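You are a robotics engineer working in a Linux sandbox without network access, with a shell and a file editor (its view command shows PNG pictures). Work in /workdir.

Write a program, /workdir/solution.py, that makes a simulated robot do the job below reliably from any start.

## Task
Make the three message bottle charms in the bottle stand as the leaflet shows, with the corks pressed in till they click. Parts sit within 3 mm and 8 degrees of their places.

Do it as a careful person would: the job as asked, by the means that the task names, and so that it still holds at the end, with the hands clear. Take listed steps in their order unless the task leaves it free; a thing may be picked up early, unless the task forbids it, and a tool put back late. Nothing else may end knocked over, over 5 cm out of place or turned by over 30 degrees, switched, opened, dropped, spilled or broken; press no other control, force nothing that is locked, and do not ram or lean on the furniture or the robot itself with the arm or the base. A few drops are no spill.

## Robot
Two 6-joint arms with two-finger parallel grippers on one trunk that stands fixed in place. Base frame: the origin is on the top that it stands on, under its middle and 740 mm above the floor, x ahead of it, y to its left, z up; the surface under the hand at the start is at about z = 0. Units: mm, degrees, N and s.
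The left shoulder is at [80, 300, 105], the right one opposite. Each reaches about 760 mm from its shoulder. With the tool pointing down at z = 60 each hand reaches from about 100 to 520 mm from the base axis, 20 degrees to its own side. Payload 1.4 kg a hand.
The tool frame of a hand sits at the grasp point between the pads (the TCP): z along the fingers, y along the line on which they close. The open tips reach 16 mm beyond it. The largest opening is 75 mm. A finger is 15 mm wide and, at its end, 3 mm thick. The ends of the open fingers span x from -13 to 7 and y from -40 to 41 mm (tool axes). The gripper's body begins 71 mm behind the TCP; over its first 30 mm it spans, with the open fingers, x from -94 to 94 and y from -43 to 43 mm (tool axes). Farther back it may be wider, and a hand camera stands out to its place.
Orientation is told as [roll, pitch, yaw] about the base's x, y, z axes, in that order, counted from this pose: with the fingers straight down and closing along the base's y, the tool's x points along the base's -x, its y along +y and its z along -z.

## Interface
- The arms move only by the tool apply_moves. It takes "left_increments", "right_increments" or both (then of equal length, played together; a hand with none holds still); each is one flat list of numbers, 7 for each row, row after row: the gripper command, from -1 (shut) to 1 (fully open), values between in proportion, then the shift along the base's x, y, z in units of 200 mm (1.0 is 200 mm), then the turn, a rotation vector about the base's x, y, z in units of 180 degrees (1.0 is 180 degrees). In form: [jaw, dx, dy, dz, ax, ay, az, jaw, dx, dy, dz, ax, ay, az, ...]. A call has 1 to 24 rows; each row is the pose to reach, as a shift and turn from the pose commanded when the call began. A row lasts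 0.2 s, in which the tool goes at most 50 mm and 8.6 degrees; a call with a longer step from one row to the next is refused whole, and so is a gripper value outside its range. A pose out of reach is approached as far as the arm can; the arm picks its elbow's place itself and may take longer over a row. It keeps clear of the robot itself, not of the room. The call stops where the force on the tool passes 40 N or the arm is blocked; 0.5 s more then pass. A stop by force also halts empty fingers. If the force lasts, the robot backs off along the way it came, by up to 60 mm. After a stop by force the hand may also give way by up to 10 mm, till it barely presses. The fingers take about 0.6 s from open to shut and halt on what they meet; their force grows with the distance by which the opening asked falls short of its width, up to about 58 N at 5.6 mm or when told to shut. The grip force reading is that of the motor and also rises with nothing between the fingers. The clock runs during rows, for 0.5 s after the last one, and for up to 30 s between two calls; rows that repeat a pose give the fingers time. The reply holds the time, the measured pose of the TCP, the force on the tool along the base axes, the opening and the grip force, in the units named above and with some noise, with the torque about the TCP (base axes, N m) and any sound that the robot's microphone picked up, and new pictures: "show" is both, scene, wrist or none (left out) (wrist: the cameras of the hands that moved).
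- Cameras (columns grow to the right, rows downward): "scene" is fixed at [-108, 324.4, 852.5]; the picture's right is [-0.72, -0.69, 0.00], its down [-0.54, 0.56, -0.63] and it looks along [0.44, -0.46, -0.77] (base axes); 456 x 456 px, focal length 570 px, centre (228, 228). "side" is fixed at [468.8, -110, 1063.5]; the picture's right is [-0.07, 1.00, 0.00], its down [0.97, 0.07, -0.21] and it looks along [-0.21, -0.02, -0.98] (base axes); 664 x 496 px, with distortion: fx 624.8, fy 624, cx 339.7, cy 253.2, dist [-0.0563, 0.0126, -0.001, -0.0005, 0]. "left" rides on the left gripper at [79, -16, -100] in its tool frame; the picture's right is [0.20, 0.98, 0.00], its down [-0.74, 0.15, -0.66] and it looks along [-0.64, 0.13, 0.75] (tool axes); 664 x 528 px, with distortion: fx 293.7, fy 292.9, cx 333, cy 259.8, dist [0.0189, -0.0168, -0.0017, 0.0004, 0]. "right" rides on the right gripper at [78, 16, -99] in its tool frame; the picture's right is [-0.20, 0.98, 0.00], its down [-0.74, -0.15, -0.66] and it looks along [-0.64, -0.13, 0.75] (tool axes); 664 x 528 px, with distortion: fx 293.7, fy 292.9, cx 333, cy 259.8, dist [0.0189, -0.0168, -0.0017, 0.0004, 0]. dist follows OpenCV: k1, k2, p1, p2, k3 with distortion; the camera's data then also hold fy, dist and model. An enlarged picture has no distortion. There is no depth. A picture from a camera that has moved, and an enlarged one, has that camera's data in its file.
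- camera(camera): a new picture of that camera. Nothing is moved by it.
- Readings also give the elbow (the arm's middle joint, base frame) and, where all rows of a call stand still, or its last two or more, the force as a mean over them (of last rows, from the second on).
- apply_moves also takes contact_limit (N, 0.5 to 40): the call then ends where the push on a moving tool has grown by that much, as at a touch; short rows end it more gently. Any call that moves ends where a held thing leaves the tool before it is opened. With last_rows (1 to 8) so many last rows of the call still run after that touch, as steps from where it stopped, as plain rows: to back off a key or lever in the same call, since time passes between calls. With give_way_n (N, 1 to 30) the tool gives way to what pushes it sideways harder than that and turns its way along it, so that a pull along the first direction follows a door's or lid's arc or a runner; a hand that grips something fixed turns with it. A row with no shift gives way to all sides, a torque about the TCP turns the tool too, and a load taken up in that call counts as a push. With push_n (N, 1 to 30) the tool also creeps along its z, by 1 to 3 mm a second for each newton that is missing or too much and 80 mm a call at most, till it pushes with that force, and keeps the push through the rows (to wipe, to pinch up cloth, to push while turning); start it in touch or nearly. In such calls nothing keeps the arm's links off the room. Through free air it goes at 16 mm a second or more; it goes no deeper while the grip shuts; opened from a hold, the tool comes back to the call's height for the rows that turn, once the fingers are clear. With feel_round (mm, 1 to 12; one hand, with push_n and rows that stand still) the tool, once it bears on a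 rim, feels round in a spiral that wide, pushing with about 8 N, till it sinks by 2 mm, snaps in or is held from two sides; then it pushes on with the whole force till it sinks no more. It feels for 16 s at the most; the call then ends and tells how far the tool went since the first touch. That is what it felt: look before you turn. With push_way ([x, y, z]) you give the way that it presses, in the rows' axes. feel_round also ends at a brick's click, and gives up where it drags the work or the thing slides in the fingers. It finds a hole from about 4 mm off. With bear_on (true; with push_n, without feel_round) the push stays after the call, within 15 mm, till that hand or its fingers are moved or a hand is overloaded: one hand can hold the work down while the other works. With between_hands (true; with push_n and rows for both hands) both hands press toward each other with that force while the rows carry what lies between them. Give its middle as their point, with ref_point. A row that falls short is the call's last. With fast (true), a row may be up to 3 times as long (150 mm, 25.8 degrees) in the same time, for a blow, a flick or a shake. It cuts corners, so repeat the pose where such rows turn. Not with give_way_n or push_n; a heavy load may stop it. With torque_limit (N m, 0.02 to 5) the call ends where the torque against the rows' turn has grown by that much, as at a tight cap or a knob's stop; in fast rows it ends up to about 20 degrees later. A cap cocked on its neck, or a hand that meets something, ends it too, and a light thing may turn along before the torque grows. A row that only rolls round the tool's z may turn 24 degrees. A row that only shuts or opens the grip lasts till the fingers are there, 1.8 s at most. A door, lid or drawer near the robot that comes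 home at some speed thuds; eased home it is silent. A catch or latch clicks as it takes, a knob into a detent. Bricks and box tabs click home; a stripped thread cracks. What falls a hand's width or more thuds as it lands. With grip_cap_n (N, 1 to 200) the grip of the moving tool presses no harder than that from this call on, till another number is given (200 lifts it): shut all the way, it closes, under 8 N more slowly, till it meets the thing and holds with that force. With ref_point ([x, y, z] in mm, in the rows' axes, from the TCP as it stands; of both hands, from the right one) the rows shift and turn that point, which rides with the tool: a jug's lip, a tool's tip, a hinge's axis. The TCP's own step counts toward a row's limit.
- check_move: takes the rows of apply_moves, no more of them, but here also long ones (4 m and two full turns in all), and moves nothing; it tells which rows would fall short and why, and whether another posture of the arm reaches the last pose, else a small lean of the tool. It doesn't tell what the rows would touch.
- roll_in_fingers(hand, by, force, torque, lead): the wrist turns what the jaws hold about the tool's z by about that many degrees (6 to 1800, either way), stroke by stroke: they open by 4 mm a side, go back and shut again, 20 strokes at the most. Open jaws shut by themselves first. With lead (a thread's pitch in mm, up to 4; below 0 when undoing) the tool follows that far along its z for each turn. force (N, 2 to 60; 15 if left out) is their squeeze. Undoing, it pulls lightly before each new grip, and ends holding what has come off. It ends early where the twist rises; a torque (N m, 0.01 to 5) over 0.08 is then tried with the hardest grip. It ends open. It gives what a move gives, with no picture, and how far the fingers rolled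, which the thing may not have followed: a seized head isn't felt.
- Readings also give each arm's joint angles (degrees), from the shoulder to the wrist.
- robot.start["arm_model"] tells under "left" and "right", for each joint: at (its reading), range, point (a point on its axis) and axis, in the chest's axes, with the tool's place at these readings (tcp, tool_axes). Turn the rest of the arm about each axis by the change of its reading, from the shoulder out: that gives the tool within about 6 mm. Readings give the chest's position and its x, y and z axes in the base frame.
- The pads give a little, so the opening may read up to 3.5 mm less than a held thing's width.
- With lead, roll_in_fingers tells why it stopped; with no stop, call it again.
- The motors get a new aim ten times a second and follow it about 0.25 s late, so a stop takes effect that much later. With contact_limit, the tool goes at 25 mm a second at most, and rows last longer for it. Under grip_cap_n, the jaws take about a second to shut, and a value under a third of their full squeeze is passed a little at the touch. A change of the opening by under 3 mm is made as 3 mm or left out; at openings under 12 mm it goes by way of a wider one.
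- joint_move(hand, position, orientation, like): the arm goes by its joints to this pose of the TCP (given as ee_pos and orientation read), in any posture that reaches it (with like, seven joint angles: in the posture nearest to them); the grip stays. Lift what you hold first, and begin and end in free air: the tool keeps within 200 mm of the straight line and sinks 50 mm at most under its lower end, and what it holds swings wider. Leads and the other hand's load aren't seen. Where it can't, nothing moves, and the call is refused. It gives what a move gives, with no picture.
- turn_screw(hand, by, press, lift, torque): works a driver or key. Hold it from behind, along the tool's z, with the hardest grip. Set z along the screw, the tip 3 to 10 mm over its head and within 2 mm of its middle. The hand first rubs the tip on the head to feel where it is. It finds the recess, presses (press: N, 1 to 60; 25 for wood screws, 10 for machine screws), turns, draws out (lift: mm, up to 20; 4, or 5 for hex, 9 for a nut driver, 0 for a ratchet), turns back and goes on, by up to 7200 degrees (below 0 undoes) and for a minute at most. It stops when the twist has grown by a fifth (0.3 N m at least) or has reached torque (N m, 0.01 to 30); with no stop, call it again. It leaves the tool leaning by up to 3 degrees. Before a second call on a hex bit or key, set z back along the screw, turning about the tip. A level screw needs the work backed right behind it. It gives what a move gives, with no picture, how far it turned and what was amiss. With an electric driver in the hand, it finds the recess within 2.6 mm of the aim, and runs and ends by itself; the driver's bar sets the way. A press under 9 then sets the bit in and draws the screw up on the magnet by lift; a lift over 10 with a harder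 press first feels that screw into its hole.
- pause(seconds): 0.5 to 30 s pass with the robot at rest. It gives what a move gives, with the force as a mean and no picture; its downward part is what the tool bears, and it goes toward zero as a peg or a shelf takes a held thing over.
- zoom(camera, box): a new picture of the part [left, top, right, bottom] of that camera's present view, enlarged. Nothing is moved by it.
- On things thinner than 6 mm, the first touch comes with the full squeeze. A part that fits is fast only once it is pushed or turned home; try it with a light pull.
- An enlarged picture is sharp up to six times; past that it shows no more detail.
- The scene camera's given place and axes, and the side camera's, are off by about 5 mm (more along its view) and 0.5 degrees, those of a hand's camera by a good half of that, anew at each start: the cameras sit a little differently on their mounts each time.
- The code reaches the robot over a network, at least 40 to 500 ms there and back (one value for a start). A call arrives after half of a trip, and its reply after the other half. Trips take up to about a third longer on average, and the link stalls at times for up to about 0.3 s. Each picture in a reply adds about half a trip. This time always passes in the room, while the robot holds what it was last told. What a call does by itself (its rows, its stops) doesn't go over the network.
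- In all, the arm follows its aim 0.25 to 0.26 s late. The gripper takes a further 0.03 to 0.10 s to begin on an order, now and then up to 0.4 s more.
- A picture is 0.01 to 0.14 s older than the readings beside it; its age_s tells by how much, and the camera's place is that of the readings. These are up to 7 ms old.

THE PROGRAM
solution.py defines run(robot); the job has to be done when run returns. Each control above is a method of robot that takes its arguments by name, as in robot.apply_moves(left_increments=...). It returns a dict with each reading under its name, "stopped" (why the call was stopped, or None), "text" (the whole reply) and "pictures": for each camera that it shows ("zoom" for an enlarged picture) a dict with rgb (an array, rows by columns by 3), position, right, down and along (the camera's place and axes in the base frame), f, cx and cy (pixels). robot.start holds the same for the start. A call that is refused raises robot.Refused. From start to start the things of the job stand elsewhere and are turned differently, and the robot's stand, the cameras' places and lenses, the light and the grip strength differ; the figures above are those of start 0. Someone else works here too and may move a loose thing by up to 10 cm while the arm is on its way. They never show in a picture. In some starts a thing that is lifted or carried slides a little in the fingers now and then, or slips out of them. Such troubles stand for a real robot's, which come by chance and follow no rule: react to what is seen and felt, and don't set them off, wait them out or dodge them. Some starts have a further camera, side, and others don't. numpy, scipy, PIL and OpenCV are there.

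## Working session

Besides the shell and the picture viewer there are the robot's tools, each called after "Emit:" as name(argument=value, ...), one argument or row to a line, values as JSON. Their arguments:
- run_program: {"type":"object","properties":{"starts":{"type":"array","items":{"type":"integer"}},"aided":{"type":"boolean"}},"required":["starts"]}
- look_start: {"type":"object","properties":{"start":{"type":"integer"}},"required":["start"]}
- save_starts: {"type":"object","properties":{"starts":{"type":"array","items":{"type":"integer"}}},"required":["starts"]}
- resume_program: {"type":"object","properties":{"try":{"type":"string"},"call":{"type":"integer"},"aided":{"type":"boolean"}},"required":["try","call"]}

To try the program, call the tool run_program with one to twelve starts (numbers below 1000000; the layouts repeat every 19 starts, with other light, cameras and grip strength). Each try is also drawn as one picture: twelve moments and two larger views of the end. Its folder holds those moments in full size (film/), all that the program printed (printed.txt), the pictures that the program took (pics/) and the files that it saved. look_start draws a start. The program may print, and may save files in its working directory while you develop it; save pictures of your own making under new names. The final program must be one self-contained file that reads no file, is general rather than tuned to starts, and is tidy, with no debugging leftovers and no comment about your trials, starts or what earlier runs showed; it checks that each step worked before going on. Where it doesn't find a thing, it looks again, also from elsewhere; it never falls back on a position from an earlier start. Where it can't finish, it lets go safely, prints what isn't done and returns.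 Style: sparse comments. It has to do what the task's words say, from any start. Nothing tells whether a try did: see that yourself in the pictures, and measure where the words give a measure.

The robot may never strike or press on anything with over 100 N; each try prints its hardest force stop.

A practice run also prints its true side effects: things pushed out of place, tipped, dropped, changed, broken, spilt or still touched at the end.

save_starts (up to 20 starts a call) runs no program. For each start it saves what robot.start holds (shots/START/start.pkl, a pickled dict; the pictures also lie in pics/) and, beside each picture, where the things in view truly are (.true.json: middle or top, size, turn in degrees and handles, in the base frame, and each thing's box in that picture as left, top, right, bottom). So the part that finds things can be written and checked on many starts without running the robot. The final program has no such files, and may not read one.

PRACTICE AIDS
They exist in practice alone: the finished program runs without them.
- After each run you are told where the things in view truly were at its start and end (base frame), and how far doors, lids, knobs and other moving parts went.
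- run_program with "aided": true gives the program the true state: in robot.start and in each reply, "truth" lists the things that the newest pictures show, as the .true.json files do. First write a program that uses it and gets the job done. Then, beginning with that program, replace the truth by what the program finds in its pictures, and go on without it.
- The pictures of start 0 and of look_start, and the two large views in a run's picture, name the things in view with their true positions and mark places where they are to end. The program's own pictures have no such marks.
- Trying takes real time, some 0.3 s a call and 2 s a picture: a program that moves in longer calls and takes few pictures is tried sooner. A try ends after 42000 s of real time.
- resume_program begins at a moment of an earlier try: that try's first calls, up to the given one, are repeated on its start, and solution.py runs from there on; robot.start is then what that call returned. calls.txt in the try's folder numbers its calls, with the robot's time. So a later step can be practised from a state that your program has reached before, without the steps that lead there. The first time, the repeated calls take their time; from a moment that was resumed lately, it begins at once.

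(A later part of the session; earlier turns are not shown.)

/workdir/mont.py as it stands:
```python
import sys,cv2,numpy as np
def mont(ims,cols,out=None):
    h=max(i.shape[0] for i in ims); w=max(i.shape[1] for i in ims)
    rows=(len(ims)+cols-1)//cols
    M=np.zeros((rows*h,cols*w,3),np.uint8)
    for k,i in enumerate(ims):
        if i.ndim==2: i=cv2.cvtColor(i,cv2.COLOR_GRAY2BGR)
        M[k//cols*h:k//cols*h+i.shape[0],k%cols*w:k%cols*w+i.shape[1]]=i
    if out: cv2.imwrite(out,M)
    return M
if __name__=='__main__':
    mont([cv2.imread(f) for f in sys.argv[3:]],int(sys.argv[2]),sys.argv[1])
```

View /workdir/v/a.png

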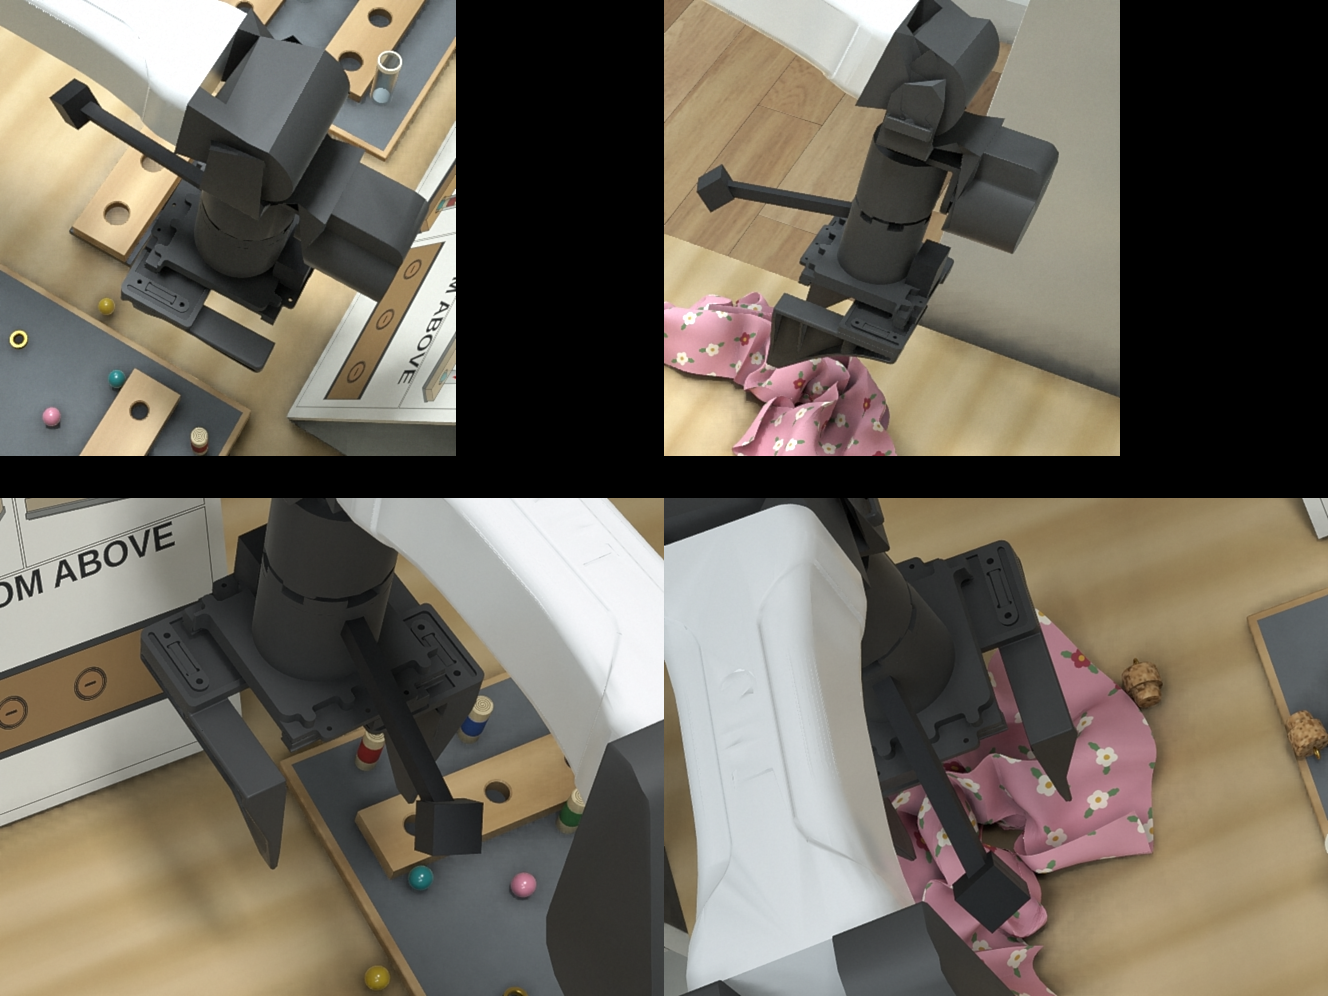

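```bash
cd /workdir; cat > t1.py <<'E'
import pickle,numpy as np,json
from scipy.spatial.transform import Rotation as Rot
np.set_printoptions(precision=2,suppress=True,linewidth=160)
for s in (0,1,5):
  st=pickle.load(open(f'shots/{s}/start.pkl','rb'))
  for h in ('left','right'):
    m=st['arm_model'][h]
    at=np.array(m['at']);P=np.array(m['point']);A=np.array(m['axis'])
    idx=[0,1,3,4,5,6]
    q0=np.array([0,0,0,90,0,90,0.])
    T=np.eye(4); pts=[];ax=[]
    for i in idx:
        a=A[i]/np.linalg.norm(A[i])
        pts.append(T[:3,:3]@P[i]+T[:3,3]); ax.append(T[:3,:3]@a)
        R=Rot.from_rotvec(a*np.radians(q0[i]-at[i])).as_matrix()
        M=np.eye(4);M[:3,:3]=R;M[:3,3]=P[i]-R@P[i]; T=T@M
    if s<2 :
      print(s,h); print(np.hstack([pts,np.array(ax)*100])); print(T[:3,:3]@m['tcp']+T[:3,3], (T[:3,:3]@np.array(m['tool_axes']).T).T.ravel()*100)
# triangulate the rod's block
def ray(j,u,v):
    c=json.load(open(j)); d=np.array(c['along'])+np.array(c['right'])*(u-c['cx'])/c['f']+np.array(c['down'])*(v-c['cy'])/c['f']
    return np.array(c['position']),d/np.linalg.norm(d)
def tri(rs):
    A=sum(np.eye(3)-np.outer(d,d) for p,d in rs); b=sum((np.eye(3)-np.outer(d,d))@p for p,d in rs); return np.linalg.solve(A,b)
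d='runs/004_start1/pics/'
print('right block',tri([ray(d+'001_zoom.json',74,103),ray(d+'003_zoom.json',447,826-498)])-[397.5,-297.4,119.3])
print('left block',tri([ray(d+'002_zoom.json',716-664,189),ray(d+'004_zoom.json',991-664,895-498)])-[397.1,297.5,110.8])
print('right tip',tri([ray(d+'001_zoom.json',262,370),ray(d+'003_zoom.json',275,868-498)])-[397.5,-297.4,119.3])
E
python3 t1.py
```

```text
0 left
[[  60.    300.    -40.9     0.      0.   -100.  ]
 [  80.    300.02    0.     -0.01  100.      0.  ]
 [  79.97  300.01  264.02   -0.01  100.     -0.  ]
 [ 324.99  299.95  324.     -0.01  100.     -0.  ]
 [ 398.99  299.98  363.53    0.     -0.    100.  ]
 [ 434.21  300.01  324.05 -100.     -0.     -0.  ]]
[565.24 300.   280.04] [   0.      0.   -100.     -0.01  100.     -0.01  100.      0.      0.  ]
0 right
[[  60.   -300.    -40.9     0.      0.    100.  ]
 [  80.   -299.93   -0.      0.01  100.      0.  ]
 [  79.91 -299.95  264.05    0.01  100.      0.  ]
 [ 324.97 -299.95  324.08    0.01  100.      0.  ]
 [ 399.03 -300.01  363.6     0.     -0.   -100.  ]
 [ 434.28 -300.03  324.09  100.     -0.01    0.  ]]
[ 565.34 -300.    280.06] [   0.      0.01 -100.      0.01  100.      0.01  100.     -0.01    0.  ]
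1 left
[[  60.    300.    -40.9     0.      0.   -100.  ]
 [  80.    300.02   -0.     -0.01  100.      0.  ]
 [  80.    299.97  264.02   -0.01  100.      0.  ]
 [ 324.95  300.02  324.07   -0.01  100.      0.  ]
 [ 398.95  300.04  363.62    0.     -0.    100.  ]
 [ 434.28  300.02  324.13 -100.     -0.01   -0.  ]]
[565.25 300.07 280.08] [   0.      0.01 -100.     -0.    100.      0.01  100.      0.01    0.  ]
1 right
[[  60.   -300.    -40.9     0.      0.    100.  ]
 [  80.   -299.93    0.     -0.    100.      0.  ]
 [  79.98 -299.99  264.04   -0.    100.     -0.  ]
 [ 324.98 -299.91  324.03   -0.    100.      0.  ]
 [ 398.97 -299.95  363.49   -0.     -0.   -100.  ]
 [ 434.23 -300.01  323.99  100.      0.01   -0.  ]]
[ 565.26 -300.    279.97] [  -0.     -0.01 -100.     -0.01  100.     -0.01  100.      0.01   -0.  ]
right block [-73.    13.95 120.91]
left block [-81.23 -23.88 114.99]
right tip [  65.17   -7.56 -138.48]
```

```bash
cd /workdir; mkdir -p src; cat > src/a_geom.py <<'E'
import math

import cv2
import numpy as np
from scipy.spatial.transform import Rotation

EX, EY, EZ = np.eye(3)
DOWN = np.diag([-1.0, 1.0, -1.0])


def unit(v):
    v = np.asarray(v, float)
    return v / max(np.linalg.norm(v), 1e-12)


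def rot(vec):
    return cv2.Rodrigues(np.asarray(vec, float).reshape(3, 1))[0]


def turn(axis, degrees):
    return rot(unit(axis) * math.radians(degrees))


def rotvec(R):
    return Rotation.from_matrix(R).as_rotvec()


def pose(R=None, p=(0, 0, 0)):
    T = np.eye(4)
    if R is not None:
        T[:3, :3] = R
    T[:3, 3] = p
    return T


def inv(T):
    return pose(T[:3, :3].T, -T[:3, :3].T @ T[:3, 3])


def move(T, pts):
    return np.asarray(pts, float) @ T[:3, :3].T + T[:3, 3]


def flat(x, y, yaw, z=0.0):
    return pose(turn(EZ, yaw), (x, y, z))


def wrap(a, period=360.0):
    return (a + period / 2) % period - period / 2


def heading(v):
    return math.degrees(math.atan2(v[1], v[0]))


def angle(a, b):
    return math.degrees(math.acos(np.clip(unit(a) @ unit(b), -1, 1)))


# Arm geometry with all joints at zero, from the foot of the first axis.
AXES = np.array([EZ, EY, EY, EY, -EZ, EX])
PIVOTS = np.array([[0, 0, 0], [20, 0, 105], [20, 0, 369], [265, 0, 429], [339, 0, 429], [339, 0, 429.0]])
TOOL0 = pose(np.array([-EZ, EY, EX]).T, (505.3, 0, 385))
FOOT = {"left": np.array([60.0, 300, 0]), "right": np.array([60.0, -300, 0])}
LOW = np.array([-140, -86, -86, -86.5, -85, -116.0])
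HIGH = np.array([140, 116, 83, 86.5, 85, 116.0])


def links(hand, q):
    T = pose(None, FOOT[hand])
    out = []
    for axis, point, a in zip(AXES, PIVOTS, np.radians(q)):
        R = rot(axis * a)
        T = T @ pose(R, point - R @ point)
        out.append(T)
    return out


def fk(hand, q):
    return links(hand, q)[-1] @ TOOL0


def ik(hand, T):
    """Joint angles for a tool pose, limits unchecked; None if out of reach."""
    x, z = T[:3, 0], T[:3, 2]
    w = T[:3, 3] - 166.3 * z - 44 * x - FOOT[hand]
    q1 = math.atan2(w[1], w[0])
    out, side = np.array([math.cos(q1), math.sin(q1), 0]), np.array([-math.sin(q1), math.cos(q1), 0])
    q5 = -math.asin(np.clip(z @ side, -1, 1))
    pitch = math.atan2(-z[2], z @ out)
    r, h = w @ out - 74 * math.cos(pitch) - 20, w[2] + 74 * math.sin(pitch) - 105
    upper, fore, d = 264.0, math.hypot(245, 60), math.hypot(r, h)
    if not 110 < d < upper + fore - 0.5:
        return None
    q2 = math.atan2(r, h) - math.acos((upper ** 2 + d ** 2 - fore ** 2) / (2 * upper * d))
    q23 = math.atan2(upper * math.cos(q2) - h, r - upper * math.sin(q2)) + math.atan2(60, 245)
    under = -math.sin(pitch) * out - math.cos(pitch) * EZ
    q6 = math.atan2(np.cross(under, x) @ z, under @ x)
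    return np.degrees([q1, q2, q23 - q2, pitch - q23, q5, q6])


def slack(q):
    """Degrees left to the nearest joint limit."""
    return -99.0 if q is None else float(min((q - LOW).min(), (HIGH - q).min()))


def joint_angles(hand, reading):
    a, s = reading, (1 if hand == "right" else -1)
    return np.array([s * a[0], a[1], a[3] - 90, a[4], s * (a[5] - 90), s * a[6]])


def read_pose(reply, hand):
    R = Rotation.from_euler("xyz", reply[hand + "_orientation"], degrees=True).as_matrix()
    return pose(R @ DOWN, reply[hand + "_ee_pos"])


def tool_frame(yaw, lean=0.0, side=0.0):
    """Tool axes; a positive lean lowers the camera's side of the hand."""
    return turn(EZ, yaw) @ turn(EX, side) @ turn(EY, -lean) @ DOWN
E
cat > t2.py <<'E'
exec(open('src/a_geom.py').read())
import pickle
np.set_printoptions(precision=2,suppress=True,linewidth=160)
for s in (0,5,11):
  st=pickle.load(open(f'shots/{s}/start.pkl','rb'))
  for h in ('left','right'):
    q=joint_angles(h,st[h+'_joint angles']); T=read_pose(st,h)
    print(q,ik(h,T)-q,fk(h,q)[:3,3]-T[:3,3])
    p=st['pictures'][h]; C=pose(np.array([p['right'],p['down'],p['along']]).T,p['position'])
    print((inv(T)@C)[:3].T.ravel()*np.array([100]*9+[1]*3))
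rng=np.random.default_rng(0)
for k in range(3):
    q=rng.uniform(-50,50,6); print(ik('left',fk('left',q))-q)
E
python3 t2.py
```

```text
[ -0.3  25.7 -13.9  79.4   0.1  -0.4] [-0.06 -0.03  0.    0.03  0.01  0.04] [ 0.15  0.34 -0.21]
[ 20.51  97.87   0.04 -73.93  15.52 -65.52 -64.14  13.41  75.55  78.4  -16.37 -99.65]
[-30.9   7.2   8.7  74.5   0.3 -30.9] [ 0.05 -0.01 -0.08  0.07  0.04  0.05] [-0.14 -0.09 -0.41]
[-20.08  97.96   0.06 -73.99 -15.12 -65.55 -64.2  -13.21  75.53  77.77  15.63 -99.05]
[ -0.4  25.8 -15.5  80.7   0.3  -0.3] [ 0.04  0.05 -0.02 -0.03  0.    0.04] [-0.22 -0.26  0.22]
[ 20.28  97.93  -0.03 -73.9   15.28 -65.63 -64.26  13.34  75.45  78.63 -16.36 -99.96]
[-47.7   3.9  11.7  74.3   0.5 -47.8] [ 0.   -0.02  0.05 -0.03 -0.01  0.  ] [ 0.03 -0.1   0.13]
[ -20.3    97.92    0.1   -73.88  -15.25  -65.64  -64.27  -13.4    75.44   78.6    15.94 -100.  ]
[ -0.4  25.6 -12.8  78.3   0.2  -0.4] [ 0.04 -0.02  0.05 -0.03  0.01  0.04] [ 0.06 -0.25  0.1 ]
[ 20.38  97.9   -0.08 -73.78  15.29 -65.74 -64.35  13.46  75.35  78.03 -16.25 -99.56]
[-58.    1.7  14.3  73.9   0.4 -57.9] [-0.01 -0.02  0.04 -0.01  0.01 -0.01] [ 0.15 -0.04  0.05]
[-20.15  97.95  -0.14 -73.79 -15.27 -65.73 -64.4  -13.14  75.36  78.85  15.94 -99.87]
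[-180.     10.2     3.32   41.02  -62.65 -180.  ]
[ 0.  0. -0.  0.  0. -0.]
[ 0. -0.  0. -0.  0. -0.]
```

```bash
cd /workdir; cat > src/x_collect.py <<'E'

import pickle, time
HULL=np.array([[x,y,z] for x in (-96,8) for y in (-50,50) for z in (-71,-105)]+[[x,y,z] for x in (70,96) for y in (-28,28) for z in (-90,-125)]+[[0,42,16],[0,-42,16],[-150,0,-140],[-150,0,-200]],float)
class Arm:
    def __init__(s,robot,hand,log):
        s.robot,s.hand,s.log=robot,hand,log; s.cmd=read_pose(robot.start,hand); s.jaw=1; s.last=robot.start
    def path(s,Ts):
        for k in range(0,len(Ts),24):
            rows=[]
            for T in Ts[k:k+24]:
                rows+=[s.jaw,*((T[:3,3]-s.cmd[:3,3])/200),*(rotvec(T[:3,:3]@s.cmd[:3,:3].T)/math.pi)]
            r=s.robot.apply_moves(**{s.hand+'_increments':[float(v) for v in rows]})
            s.cmd=T; s.last=r
            if r['stopped']: print('stopped',r['stopped'])
    def swing(s,T):
        a,b=ik(s.hand,s.cmd),ik(s.hand,T)
        n=1
        while True:
            Ts=[fk(s.hand,a+(b-a)*i/n) for i in range(n+1)]
            if all(np.linalg.norm(A[:3,3]-B[:3,3])<35 and np.linalg.norm(rotvec(A[:3,:3]@B[:3,:3].T))<0.135 for A,B in zip(Ts,Ts[1:])): break
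            n+=1
        s.path(Ts[1:]+[Ts[-1]]*2)
    def shot(s):
        r=s.robot.camera(camera=s.hand)
        s.log.append(dict(hand=s.hand,cmd=s.cmd,jaw=s.jaw,read={k:v for k,v in s.last.items() if k not in('pictures','text')},pic=r['pictures'][s.hand]))
def safe(hand,T):
    P=move(T,HULL)
    return P[:,2].min()>90 and (P[:,0]<470+0.5*P[:,2]).all() and slack(ik(hand,T))>2 and (np.hypot(P[:,0]-20,P[:,1])>130).all()
def run(robot):
    log=[]; rng=np.random.default_rng(1)
    for hand in ('right','left'):
        A=Arm(robot,hand,log)
        home=pose(tool_frame(0),(300,-300 if hand=='right' else 300,200))
        robot.joint_move(hand=hand,position=home[:3,3].tolist(),orientation=[0,0,0]); A.cmd=home
        n=0
        while n<(45 if hand=='right' else 30):
            tgt=np.array([[357,-452,8],[317,-197,8],[357,47,8]][rng.integers(3) if hand=='right' else 2],float)+[*rng.uniform(-50,50,2),0]
            R=tool_frame(rng.uniform(-150,150),rng.uniform(-45,35),rng.uniform(-25,25))
            T=pose(R,tgt-R@(unit([-.40,0,.91])*rng.uniform(200,330)+[79,0,-100]))
            if not safe(hand,T): continue
            a,b=ik(hand,A.cmd),ik(hand,T)
            if not all(safe(hand,fk(hand,a+(b-a)*t)) for t in np.linspace(0.05,1,12)): continue
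            A.swing(T); A.shot(); n+=1
        A.swing(pose(tool_frame(0),(250,-450 if hand=='right' else 450,200)))
    pickle.dump(log,open('log.pkl','wb'))
E
cat src/a_geom.py src/x_collect.py > solution.py; python3 - <<'E'
exec(open('/workdir/solution.py').read())
print(ik('right',pose(tool_frame(0),(300,-300,200))),ik('right',pose(tool_frame(0),(250,-450,200))),ik('right',pose(tool_frame(0,20),(300,-300,200))), tool_frame(0,20))
E
```

```text
[ 0.          4.851549   -7.73434451 92.88279551 -0.          0.        ] [-32.66091272   3.50561575  -6.28131097  92.77569522  -0.
 -32.66091272] [  0.         -13.23335631   8.77405892  74.45929739  -0.
   0.        ] [[-0.93969262  0.          0.34202014]
 [ 0.          1.          0.        ]
 [-0.34202014  0.         -0.93969262]]
```

```bash
cd /workdir; sed -i "s/home=pose(tool_frame(0),/home=pose(tool_frame(0,20),/; s/orientation=\[0,0,0\]/orientation=[0,-20,0]/; s/A.swing(pose(tool_frame(0),(250/A.swing(pose(tool_frame(0,20),(250/" src/x_collect.py; cat src/a_geom.py src/x_collect.py > solution.py
```

```text
(no output)
```

Emit:
run_program(
  starts=[1,8],
)

```text
start 1: the program ran to its end; ended at 284 s after 159 calls; force stops 0; side effects: none; picture: runs/005_start1/film.png
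truly, at the start (base frame, mm): charm bottle middle [451.0, -36.0, 37.0], turned 164.0 degrees; pink glass pearl middle [363.0, -413.0, 15.0], turned -123.0 degrees; blue paper scroll middle [459.0, -435.0, 23.0], turned 66.0 degrees; charm bottle middle [326.0, 144.0, 37.0], turned 7.0 degrees; yellow glass pearl middle [349.0, -319.0, 7.0], turned 35.0 degrees; green paper scroll middle [388.0, -456.0, 23.0], turned -97.0 degrees; charm bottle middle [341.0, 29.0, 37.0], turned 99.0 degrees; teal glass pearl middle [389.0, -365.0, 15.0], turned -63.0 degrees; red paper scroll middle [467.0, -375.0, 23.0], turned 155.0 degrees; cork stopper middle [476.0, 215.0, 10.0], turned -91.0 degrees; cork stopper middle [404.0, 143.0, 18.0], turned -83.0 degrees; cork stopper middle [378.0, 66.0, 18.0], turned -178.0 degrees; floral fabric middle [387.0, 330.0, 23.0], its own corners [[320.0, 420.0, 5.0], [261.0, 324.0, 0.0], [400.0, 241.0, 26.0], [513.0, 247.0, 2.0]], 23% lying open; bottle stand middle [317.0, -197.0, 11.0], turned -90.0 degrees; black glass pearl middle [307.0, -427.0, 18.0], turned -90.0 degrees; scroll board middle [357.0, -452.0, 9.0], turned -90.0 degrees
truly, at the end (base frame, mm): charm bottle middle [451.0, -36.0, 37.0], turned 164.0 degrees; pink glass pearl middle [363.0, -413.0, 15.0], turned -123.0 degrees; blue paper scroll middle [459.0, -435.0, 23.0], turned 66.0 degrees; charm bottle middle [326.0, 144.0, 37.0], turned 7.0 degrees; yellow glass pearl middle [349.0, -319.0, 7.0], turned 35.0 degrees; green paper scroll middle [388.0, -456.0, 23.0], turned -97.0 degrees; charm bottle middle [341.0, 29.0, 37.0], turned 99.0 degrees; teal glass pearl middle [389.0, -365.0, 15.0], turned -63.0 degrees; red paper scroll middle [467.0, -375.0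, 23.0], turned 155.0 degrees; cork stopper middle [476.0, 215.0, 10.0], turned -91.0 degrees; cork stopper middle [404.0, 143.0, 18.0], turned -83.0 degrees; cork stopper middle [378.0, 66.0, 18.0], turned -178.0 degrees; black glass pearl middle [307.0, -427.0, 18.0], turned -90.0 degrees; scroll board middle [357.0, -452.0, 9.0], turned -90.0 degrees; purple paper scroll middle [417.0, -477.0, 23.0], turned -90.0 degrees; floral fabric middle [387.0, 330.0, 23.0], its own corners [[320.0, 420.0, 5.0], [261.0, 324.0, 0.0], [400.0, 241.0, 26.0], [513.0, 247.0, 2.0]], 23% lying open

start 8: the program ran to its end; ended at 283 s after 159 calls; force stops 0; side effects: none; picture: runs/005_start8/film.png
truly, at the start (base frame, mm): charm bottle middle [368.0, 173.0, 37.0], turned 60.0 degrees; pink glass pearl middle [464.0, -457.0, 15.0], turned -78.0 degrees; blue paper scroll middle [450.0, -416.0, 23.0], turned -54.0 degrees; charm bottle middle [532.0, 105.0, 10.0], turned 84.0 degrees; yellow glass pearl middle [442.0, -319.0, 7.0], turned -149.0 degrees; green paper scroll middle [499.0, -581.0, 15.0], turned -15.0 degrees; charm bottle middle [353.0, 33.0, 37.0], turned 103.0 degrees; teal glass pearl middle [486.0, -370.0, 15.0], turned -55.0 degrees; red paper scroll middle [446.0, -362.0, 23.0], turned 32.0 degrees; cork stopper middle [370.0, -37.0, 18.0], turned 35.0 degrees; cork stopper middle [478.0, 21.0, 18.0], turned 164.0 degrees; cork stopper middle [316.0, -43.0, 18.0], turned -93.0 degrees; floral fabric middle [387.0, 330.0, 24.0], its own corners [[320.0, 420.0, 5.0], [261.0, 324.0, 0.0], [400.0, 241.0, 26.0], [510.0, 243.0, 1.0]], 23% lying open; bottle stand middle [317.0, -197.0, 11.0], turned -90.0 degrees; black glass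 pearl middle [307.0, -427.0, 18.0], turned -90.0 degrees; scroll board middle [357.0, -452.0, 9.0], turned -90.0 degrees
truly, at the end (base frame, mm): charm bottle middle [368.0, 173.0, 37.0], turned 60.0 degrees; pink glass pearl middle [464.0, -457.0, 15.0], turned -78.0 degrees; blue paper scroll middle [450.0, -416.0, 23.0], turned -54.0 degrees; charm bottle middle [532.0, 105.0, 10.0], turned 84.0 degrees; yellow glass pearl middle [442.0, -319.0, 7.0], turned -149.0 degrees; green paper scroll middle [499.0, -581.0, 15.0], turned -15.0 degrees; charm bottle middle [353.0, 33.0, 37.0], turned 103.0 degrees; teal glass pearl middle [486.0, -370.0, 15.0], turned -55.0 degrees; red paper scroll middle [446.0, -362.0, 23.0], turned 32.0 degrees; cork stopper middle [370.0, -37.0, 18.0], turned 35.0 degrees; cork stopper middle [478.0, 21.0, 18.0], turned 164.0 degrees; cork stopper middle [316.0, -43.0, 18.0], turned -93.0 degrees; black glass pearl middle [307.0, -427.0, 18.0], turned -90.0 degrees; scroll board middle [357.0, -452.0, 9.0], turned -90.0 degrees; purple paper scroll middle [417.0, -477.0, 23.0], turned -90.0 degrees; floral fabric middle [387.0, 330.0, 24.0], its own corners [[320.0, 420.0, 5.0], [261.0, 324.0, 0.0], [400.0, 241.0, 26.0], [510.0, 243.0, 1.0]], 23% lying open
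```

```bash
cd /workdir; ls runs; ls runs/005_start1/pics | head -20
```

```text
002_start1
003_start0
004_start1
005_start1
005_start8
000_left.json
000_left.png
000_right.json
000_right.png
000_scene.json
000_scene.png
000_side.json
000_side.png
004_right.json
004_right.png
008_right.json
008_right.png
011_right.json
011_right.png
015_right.json
015_right.png
018_right.json
018_right.png
020_right.json
020_right.png
```

```bash
cd /workdir; cat > t3.py <<'E'
exec(open('src/a_geom.py').read())
import pickle
from mont import mont
log=pickle.load(open('runs/005_start1/log.pkl','rb'))
ims=[]
def proj(p,P):
    R=np.array([p['right'],p['down'],p['along']]); X=(P-p['position'])@R.T
    K=np.array([[p['f'],0,p['cx']],[0,p['fy'],p['cy']],[0,0,1]])
    X=X[(X[:,2]>20)&(np.hypot(X[:,0],X[:,1])<1.6*X[:,2])]
    if not len(X): return []
    return cv2.projectPoints(X,np.zeros(3),np.zeros(3),K,p['dist'])[0][:,0]
def rect(cx,cy,a,b,z):
    t=np.linspace(-1,1,40)
    return np.vstack([np.c_[cx+a*t,cy+0*t+s*b,z+0*t] for s in(-1,1)]+[np.c_[cx+0*t+s*a,cy+b*t,z+0*t] for s in(-1,1)])
P=np.vstack([rect(357,-452,130,120,8),rect(317,-197,30,84,0),rect(357,47,130,120,8)])
for e in [log[i] for i in (0,1,2,3,4,5,50,51,52)]:
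    im=e['pic']['rgb'][:,:,::-1].copy()
    for u in proj(e['pic'],P): cv2.circle(im,(int(u[0]),int(u[1])),1,(0,0,255),-1)
    ims.append(im)
    T=read_pose(e['read'],e['hand']); print(np.round(T[:3,3]-e['cmd'][:3,3],1),np.round(np.degrees(rotvec(T[:3,:3]@e['cmd'][:3,:3].T)),1))
mont(ims,3,'v/a.png')
E
python3 t3.py
```

```text
[-0.3 -0.1  0.8] [ 0.4 -0.1 -0.3]
[0.1 0.1 0.5] [ 0.  -0.4  0.3]
[-0.6  0.5 -1. ] [ 0.3  0.2 -0.2]
[-0.   0.2  2.1] [ 0.3 -0.3 -0.2]
[ 0.2 -0.6  0. ] [-0.3  0.2 -0.2]
[-0.5  0.5  0.1] [ 0.1  0.1 -0.3]
[ 0.6  0.1 -2. ] [ 0.3  0.4 -0.2]
[-0.4  1.   0.8] [ 0.4 -0.2  0.2]
[-0.2  0.1 -0.4] [0.1 0.4 0.4]
```

View /workdir/v/a.png

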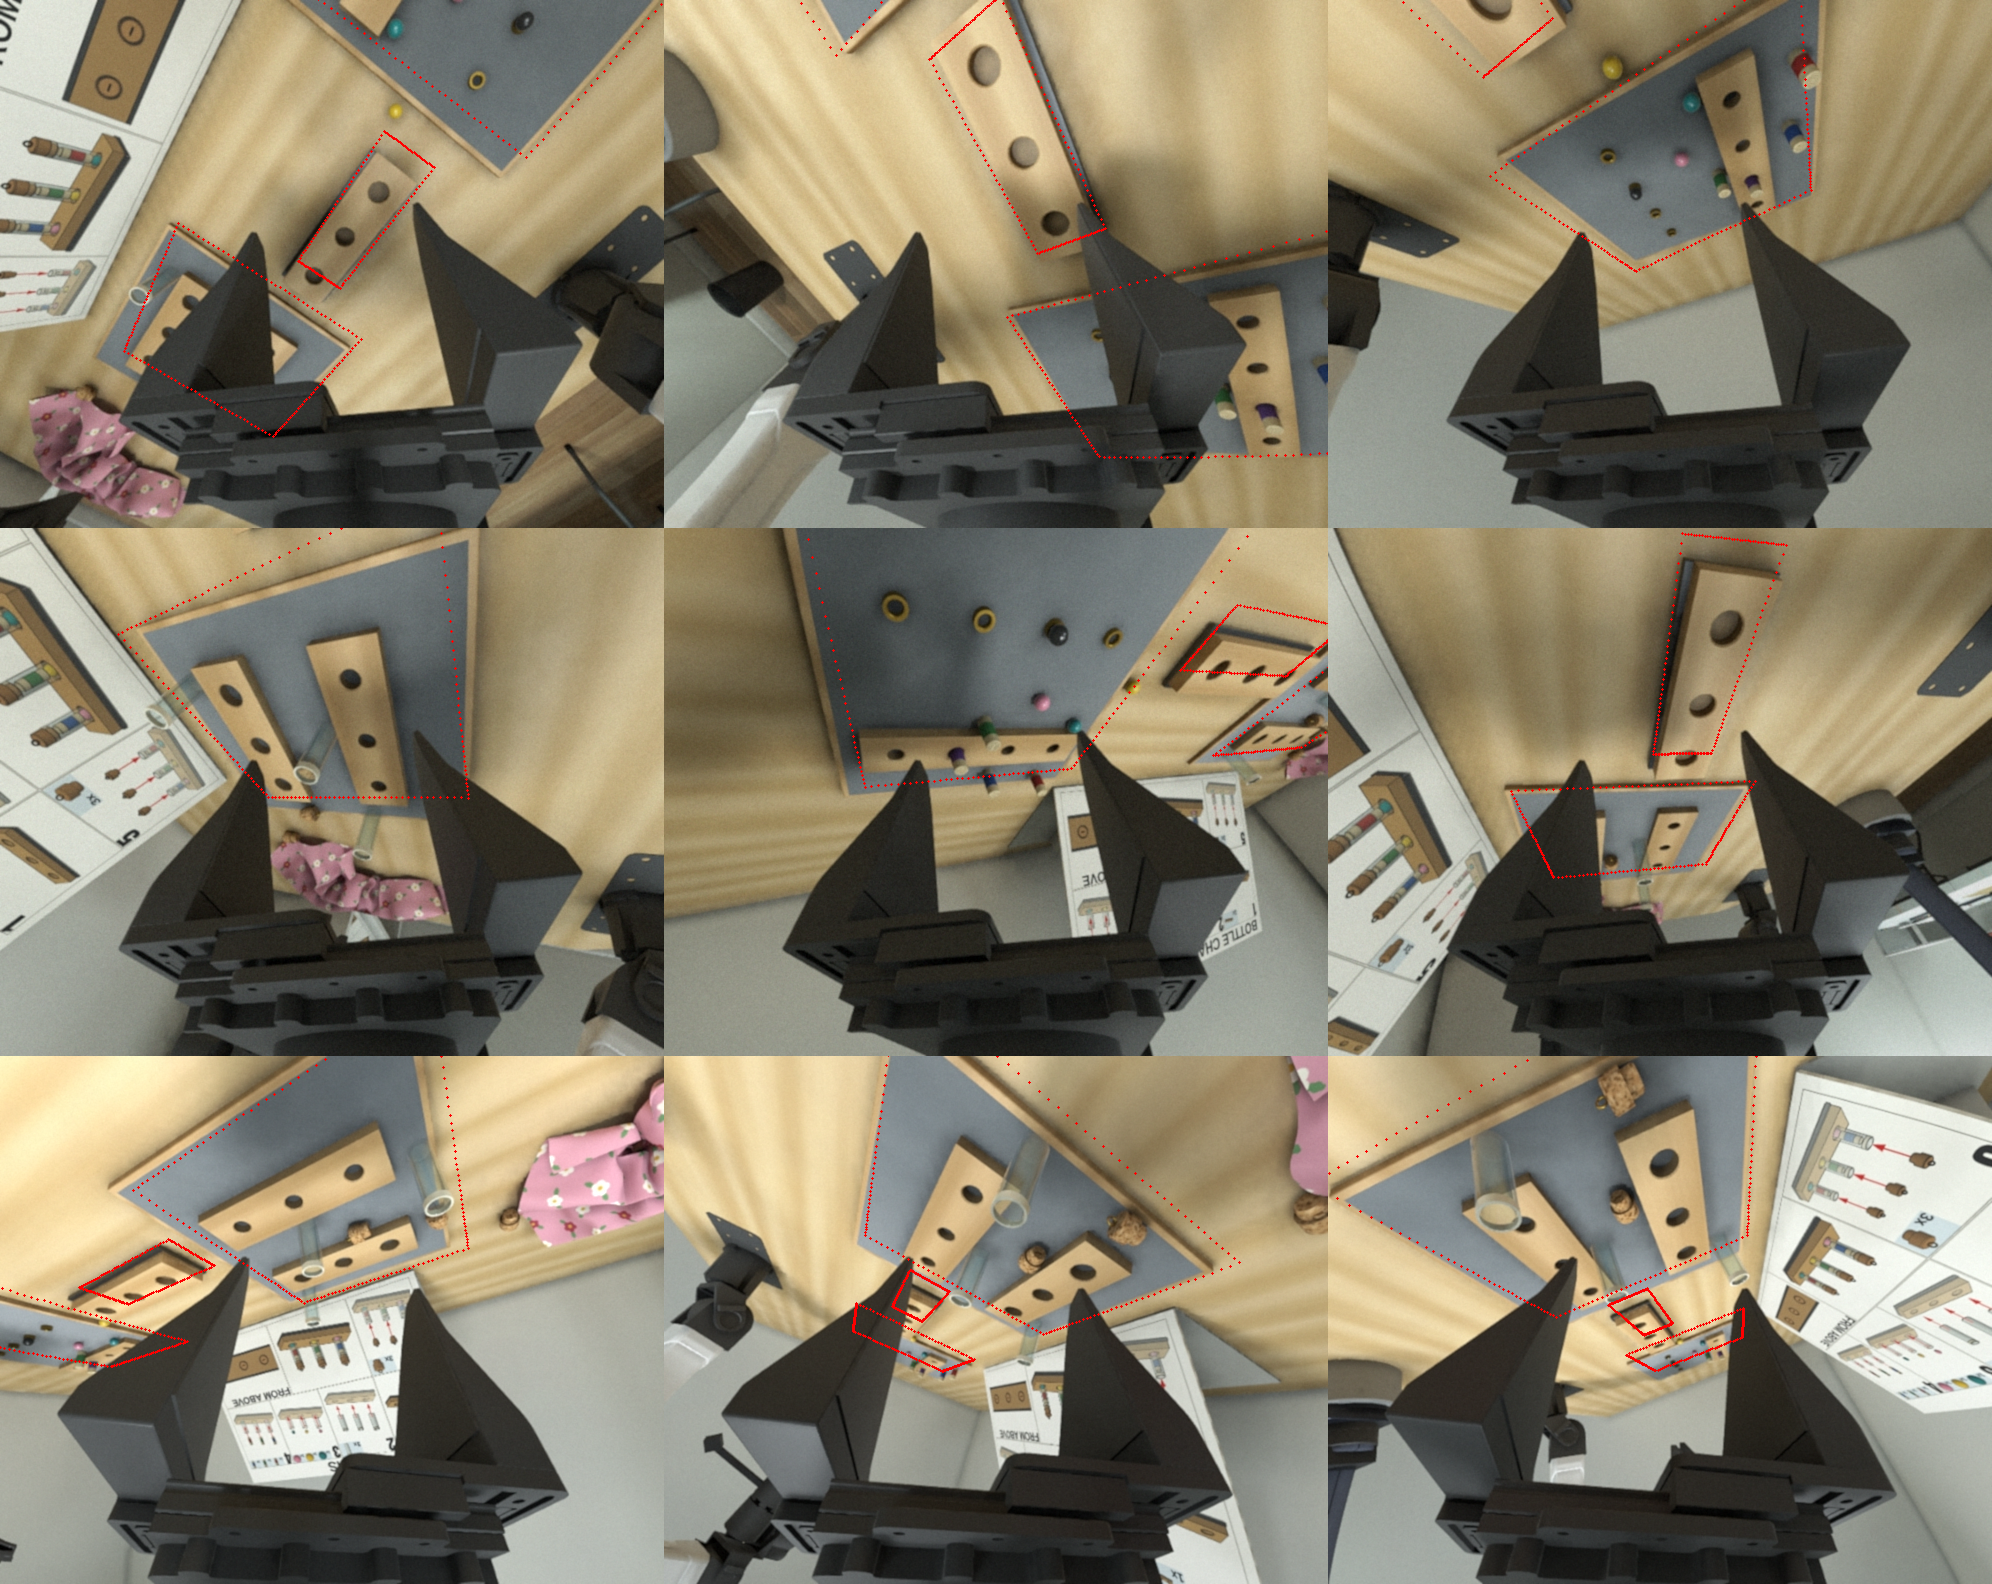

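```bash
cd /workdir; cat > t4.py <<'E'
exec(open('src/a_geom.py').read())
import json
from mont import mont
def cam(j):
    c=json.load(open(j)); return c,np.array([[c['f'],0,c['cx']],[0,c.get('fy',c['f']),c['cy']],[0,0,1]])
def rectify(f,obj,img,z,span,s):
    c,K=cam(f+'.json')
    ok,r,t=cv2.solvePnP(np.array(obj,float),np.array(img,float),K,None,flags=cv2.SOLVEPNP_SQPNP)
    xs,ys=np.meshgrid(np.arange(-span[0],span[0],1/s),np.arange(span[1],-span[1],-1/s))
    uv=cv2.projectPoints(np.c_[xs.ravel(),ys.ravel(),np.full(xs.size,z)],r,t,K,None)[0].reshape(*xs.shape,2).astype(np.float32)
    im=cv2.remap(cv2.imread(f+'.png'),uv[...,0],uv[...,1],cv2.INTER_CUBIC)
    for x in range(-span[0],span[0],10):
        cv2.line(im,(int((x+span[0])*s),0),(int((x+span[0])*s),6 if x%50 else im.shape[0]),(0,0,255),1)
    for y in range(-span[1],span[1],10):
        cv2.line(im,(0,int((span[1]-y)*s)),(6 if y%50 else im.shape[1],int((span[1]-y)*s)),(0,0,255),1)
    print(np.round(cv2.projectPoints(np.array(obj,float),r,t,K,None)[0][:,0]-img,1).ravel(),t.ravel())
    return im
d='runs/003_start0/pics/'
# own frame: x along the racks (to the robot's right), y away from the robot
a=rectify(d+'008_zoom',[[120,-130,8],[-120,-130,8],[-120,130,8],[120,130,8]],[[168,27],[520,76],[487,466],[116,411]],20,(130,140),3.5)
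b=rectify(d+'005_zoom',[[-84,-30,6],[84,-30,6],[-84,30,6],[-84,-25,22],[84,-25,22],[-84,25,22]],[[826-664,899-524],[1071-664,684-524],[729-664,822-524],[820-664,875-524],[1065-664,660-524],[736-664,809-524]],22,(100,50),4.5)
mont([a,b],2,'v/a.png')
E
python3 t4.py
```

```text
[-0.3 -0.   0.2  0.2 -0.  -0.1  0.1 -0.1] [ 184.7339267    85.87923217 1079.30947056]
[ 0.2  1.7 -0.9  1.3  0.3  0.2 -1.2 -0.8  0.6 -1.6  1.  -0.7] [  56.87607928   17.06106151 1094.19358636]
```

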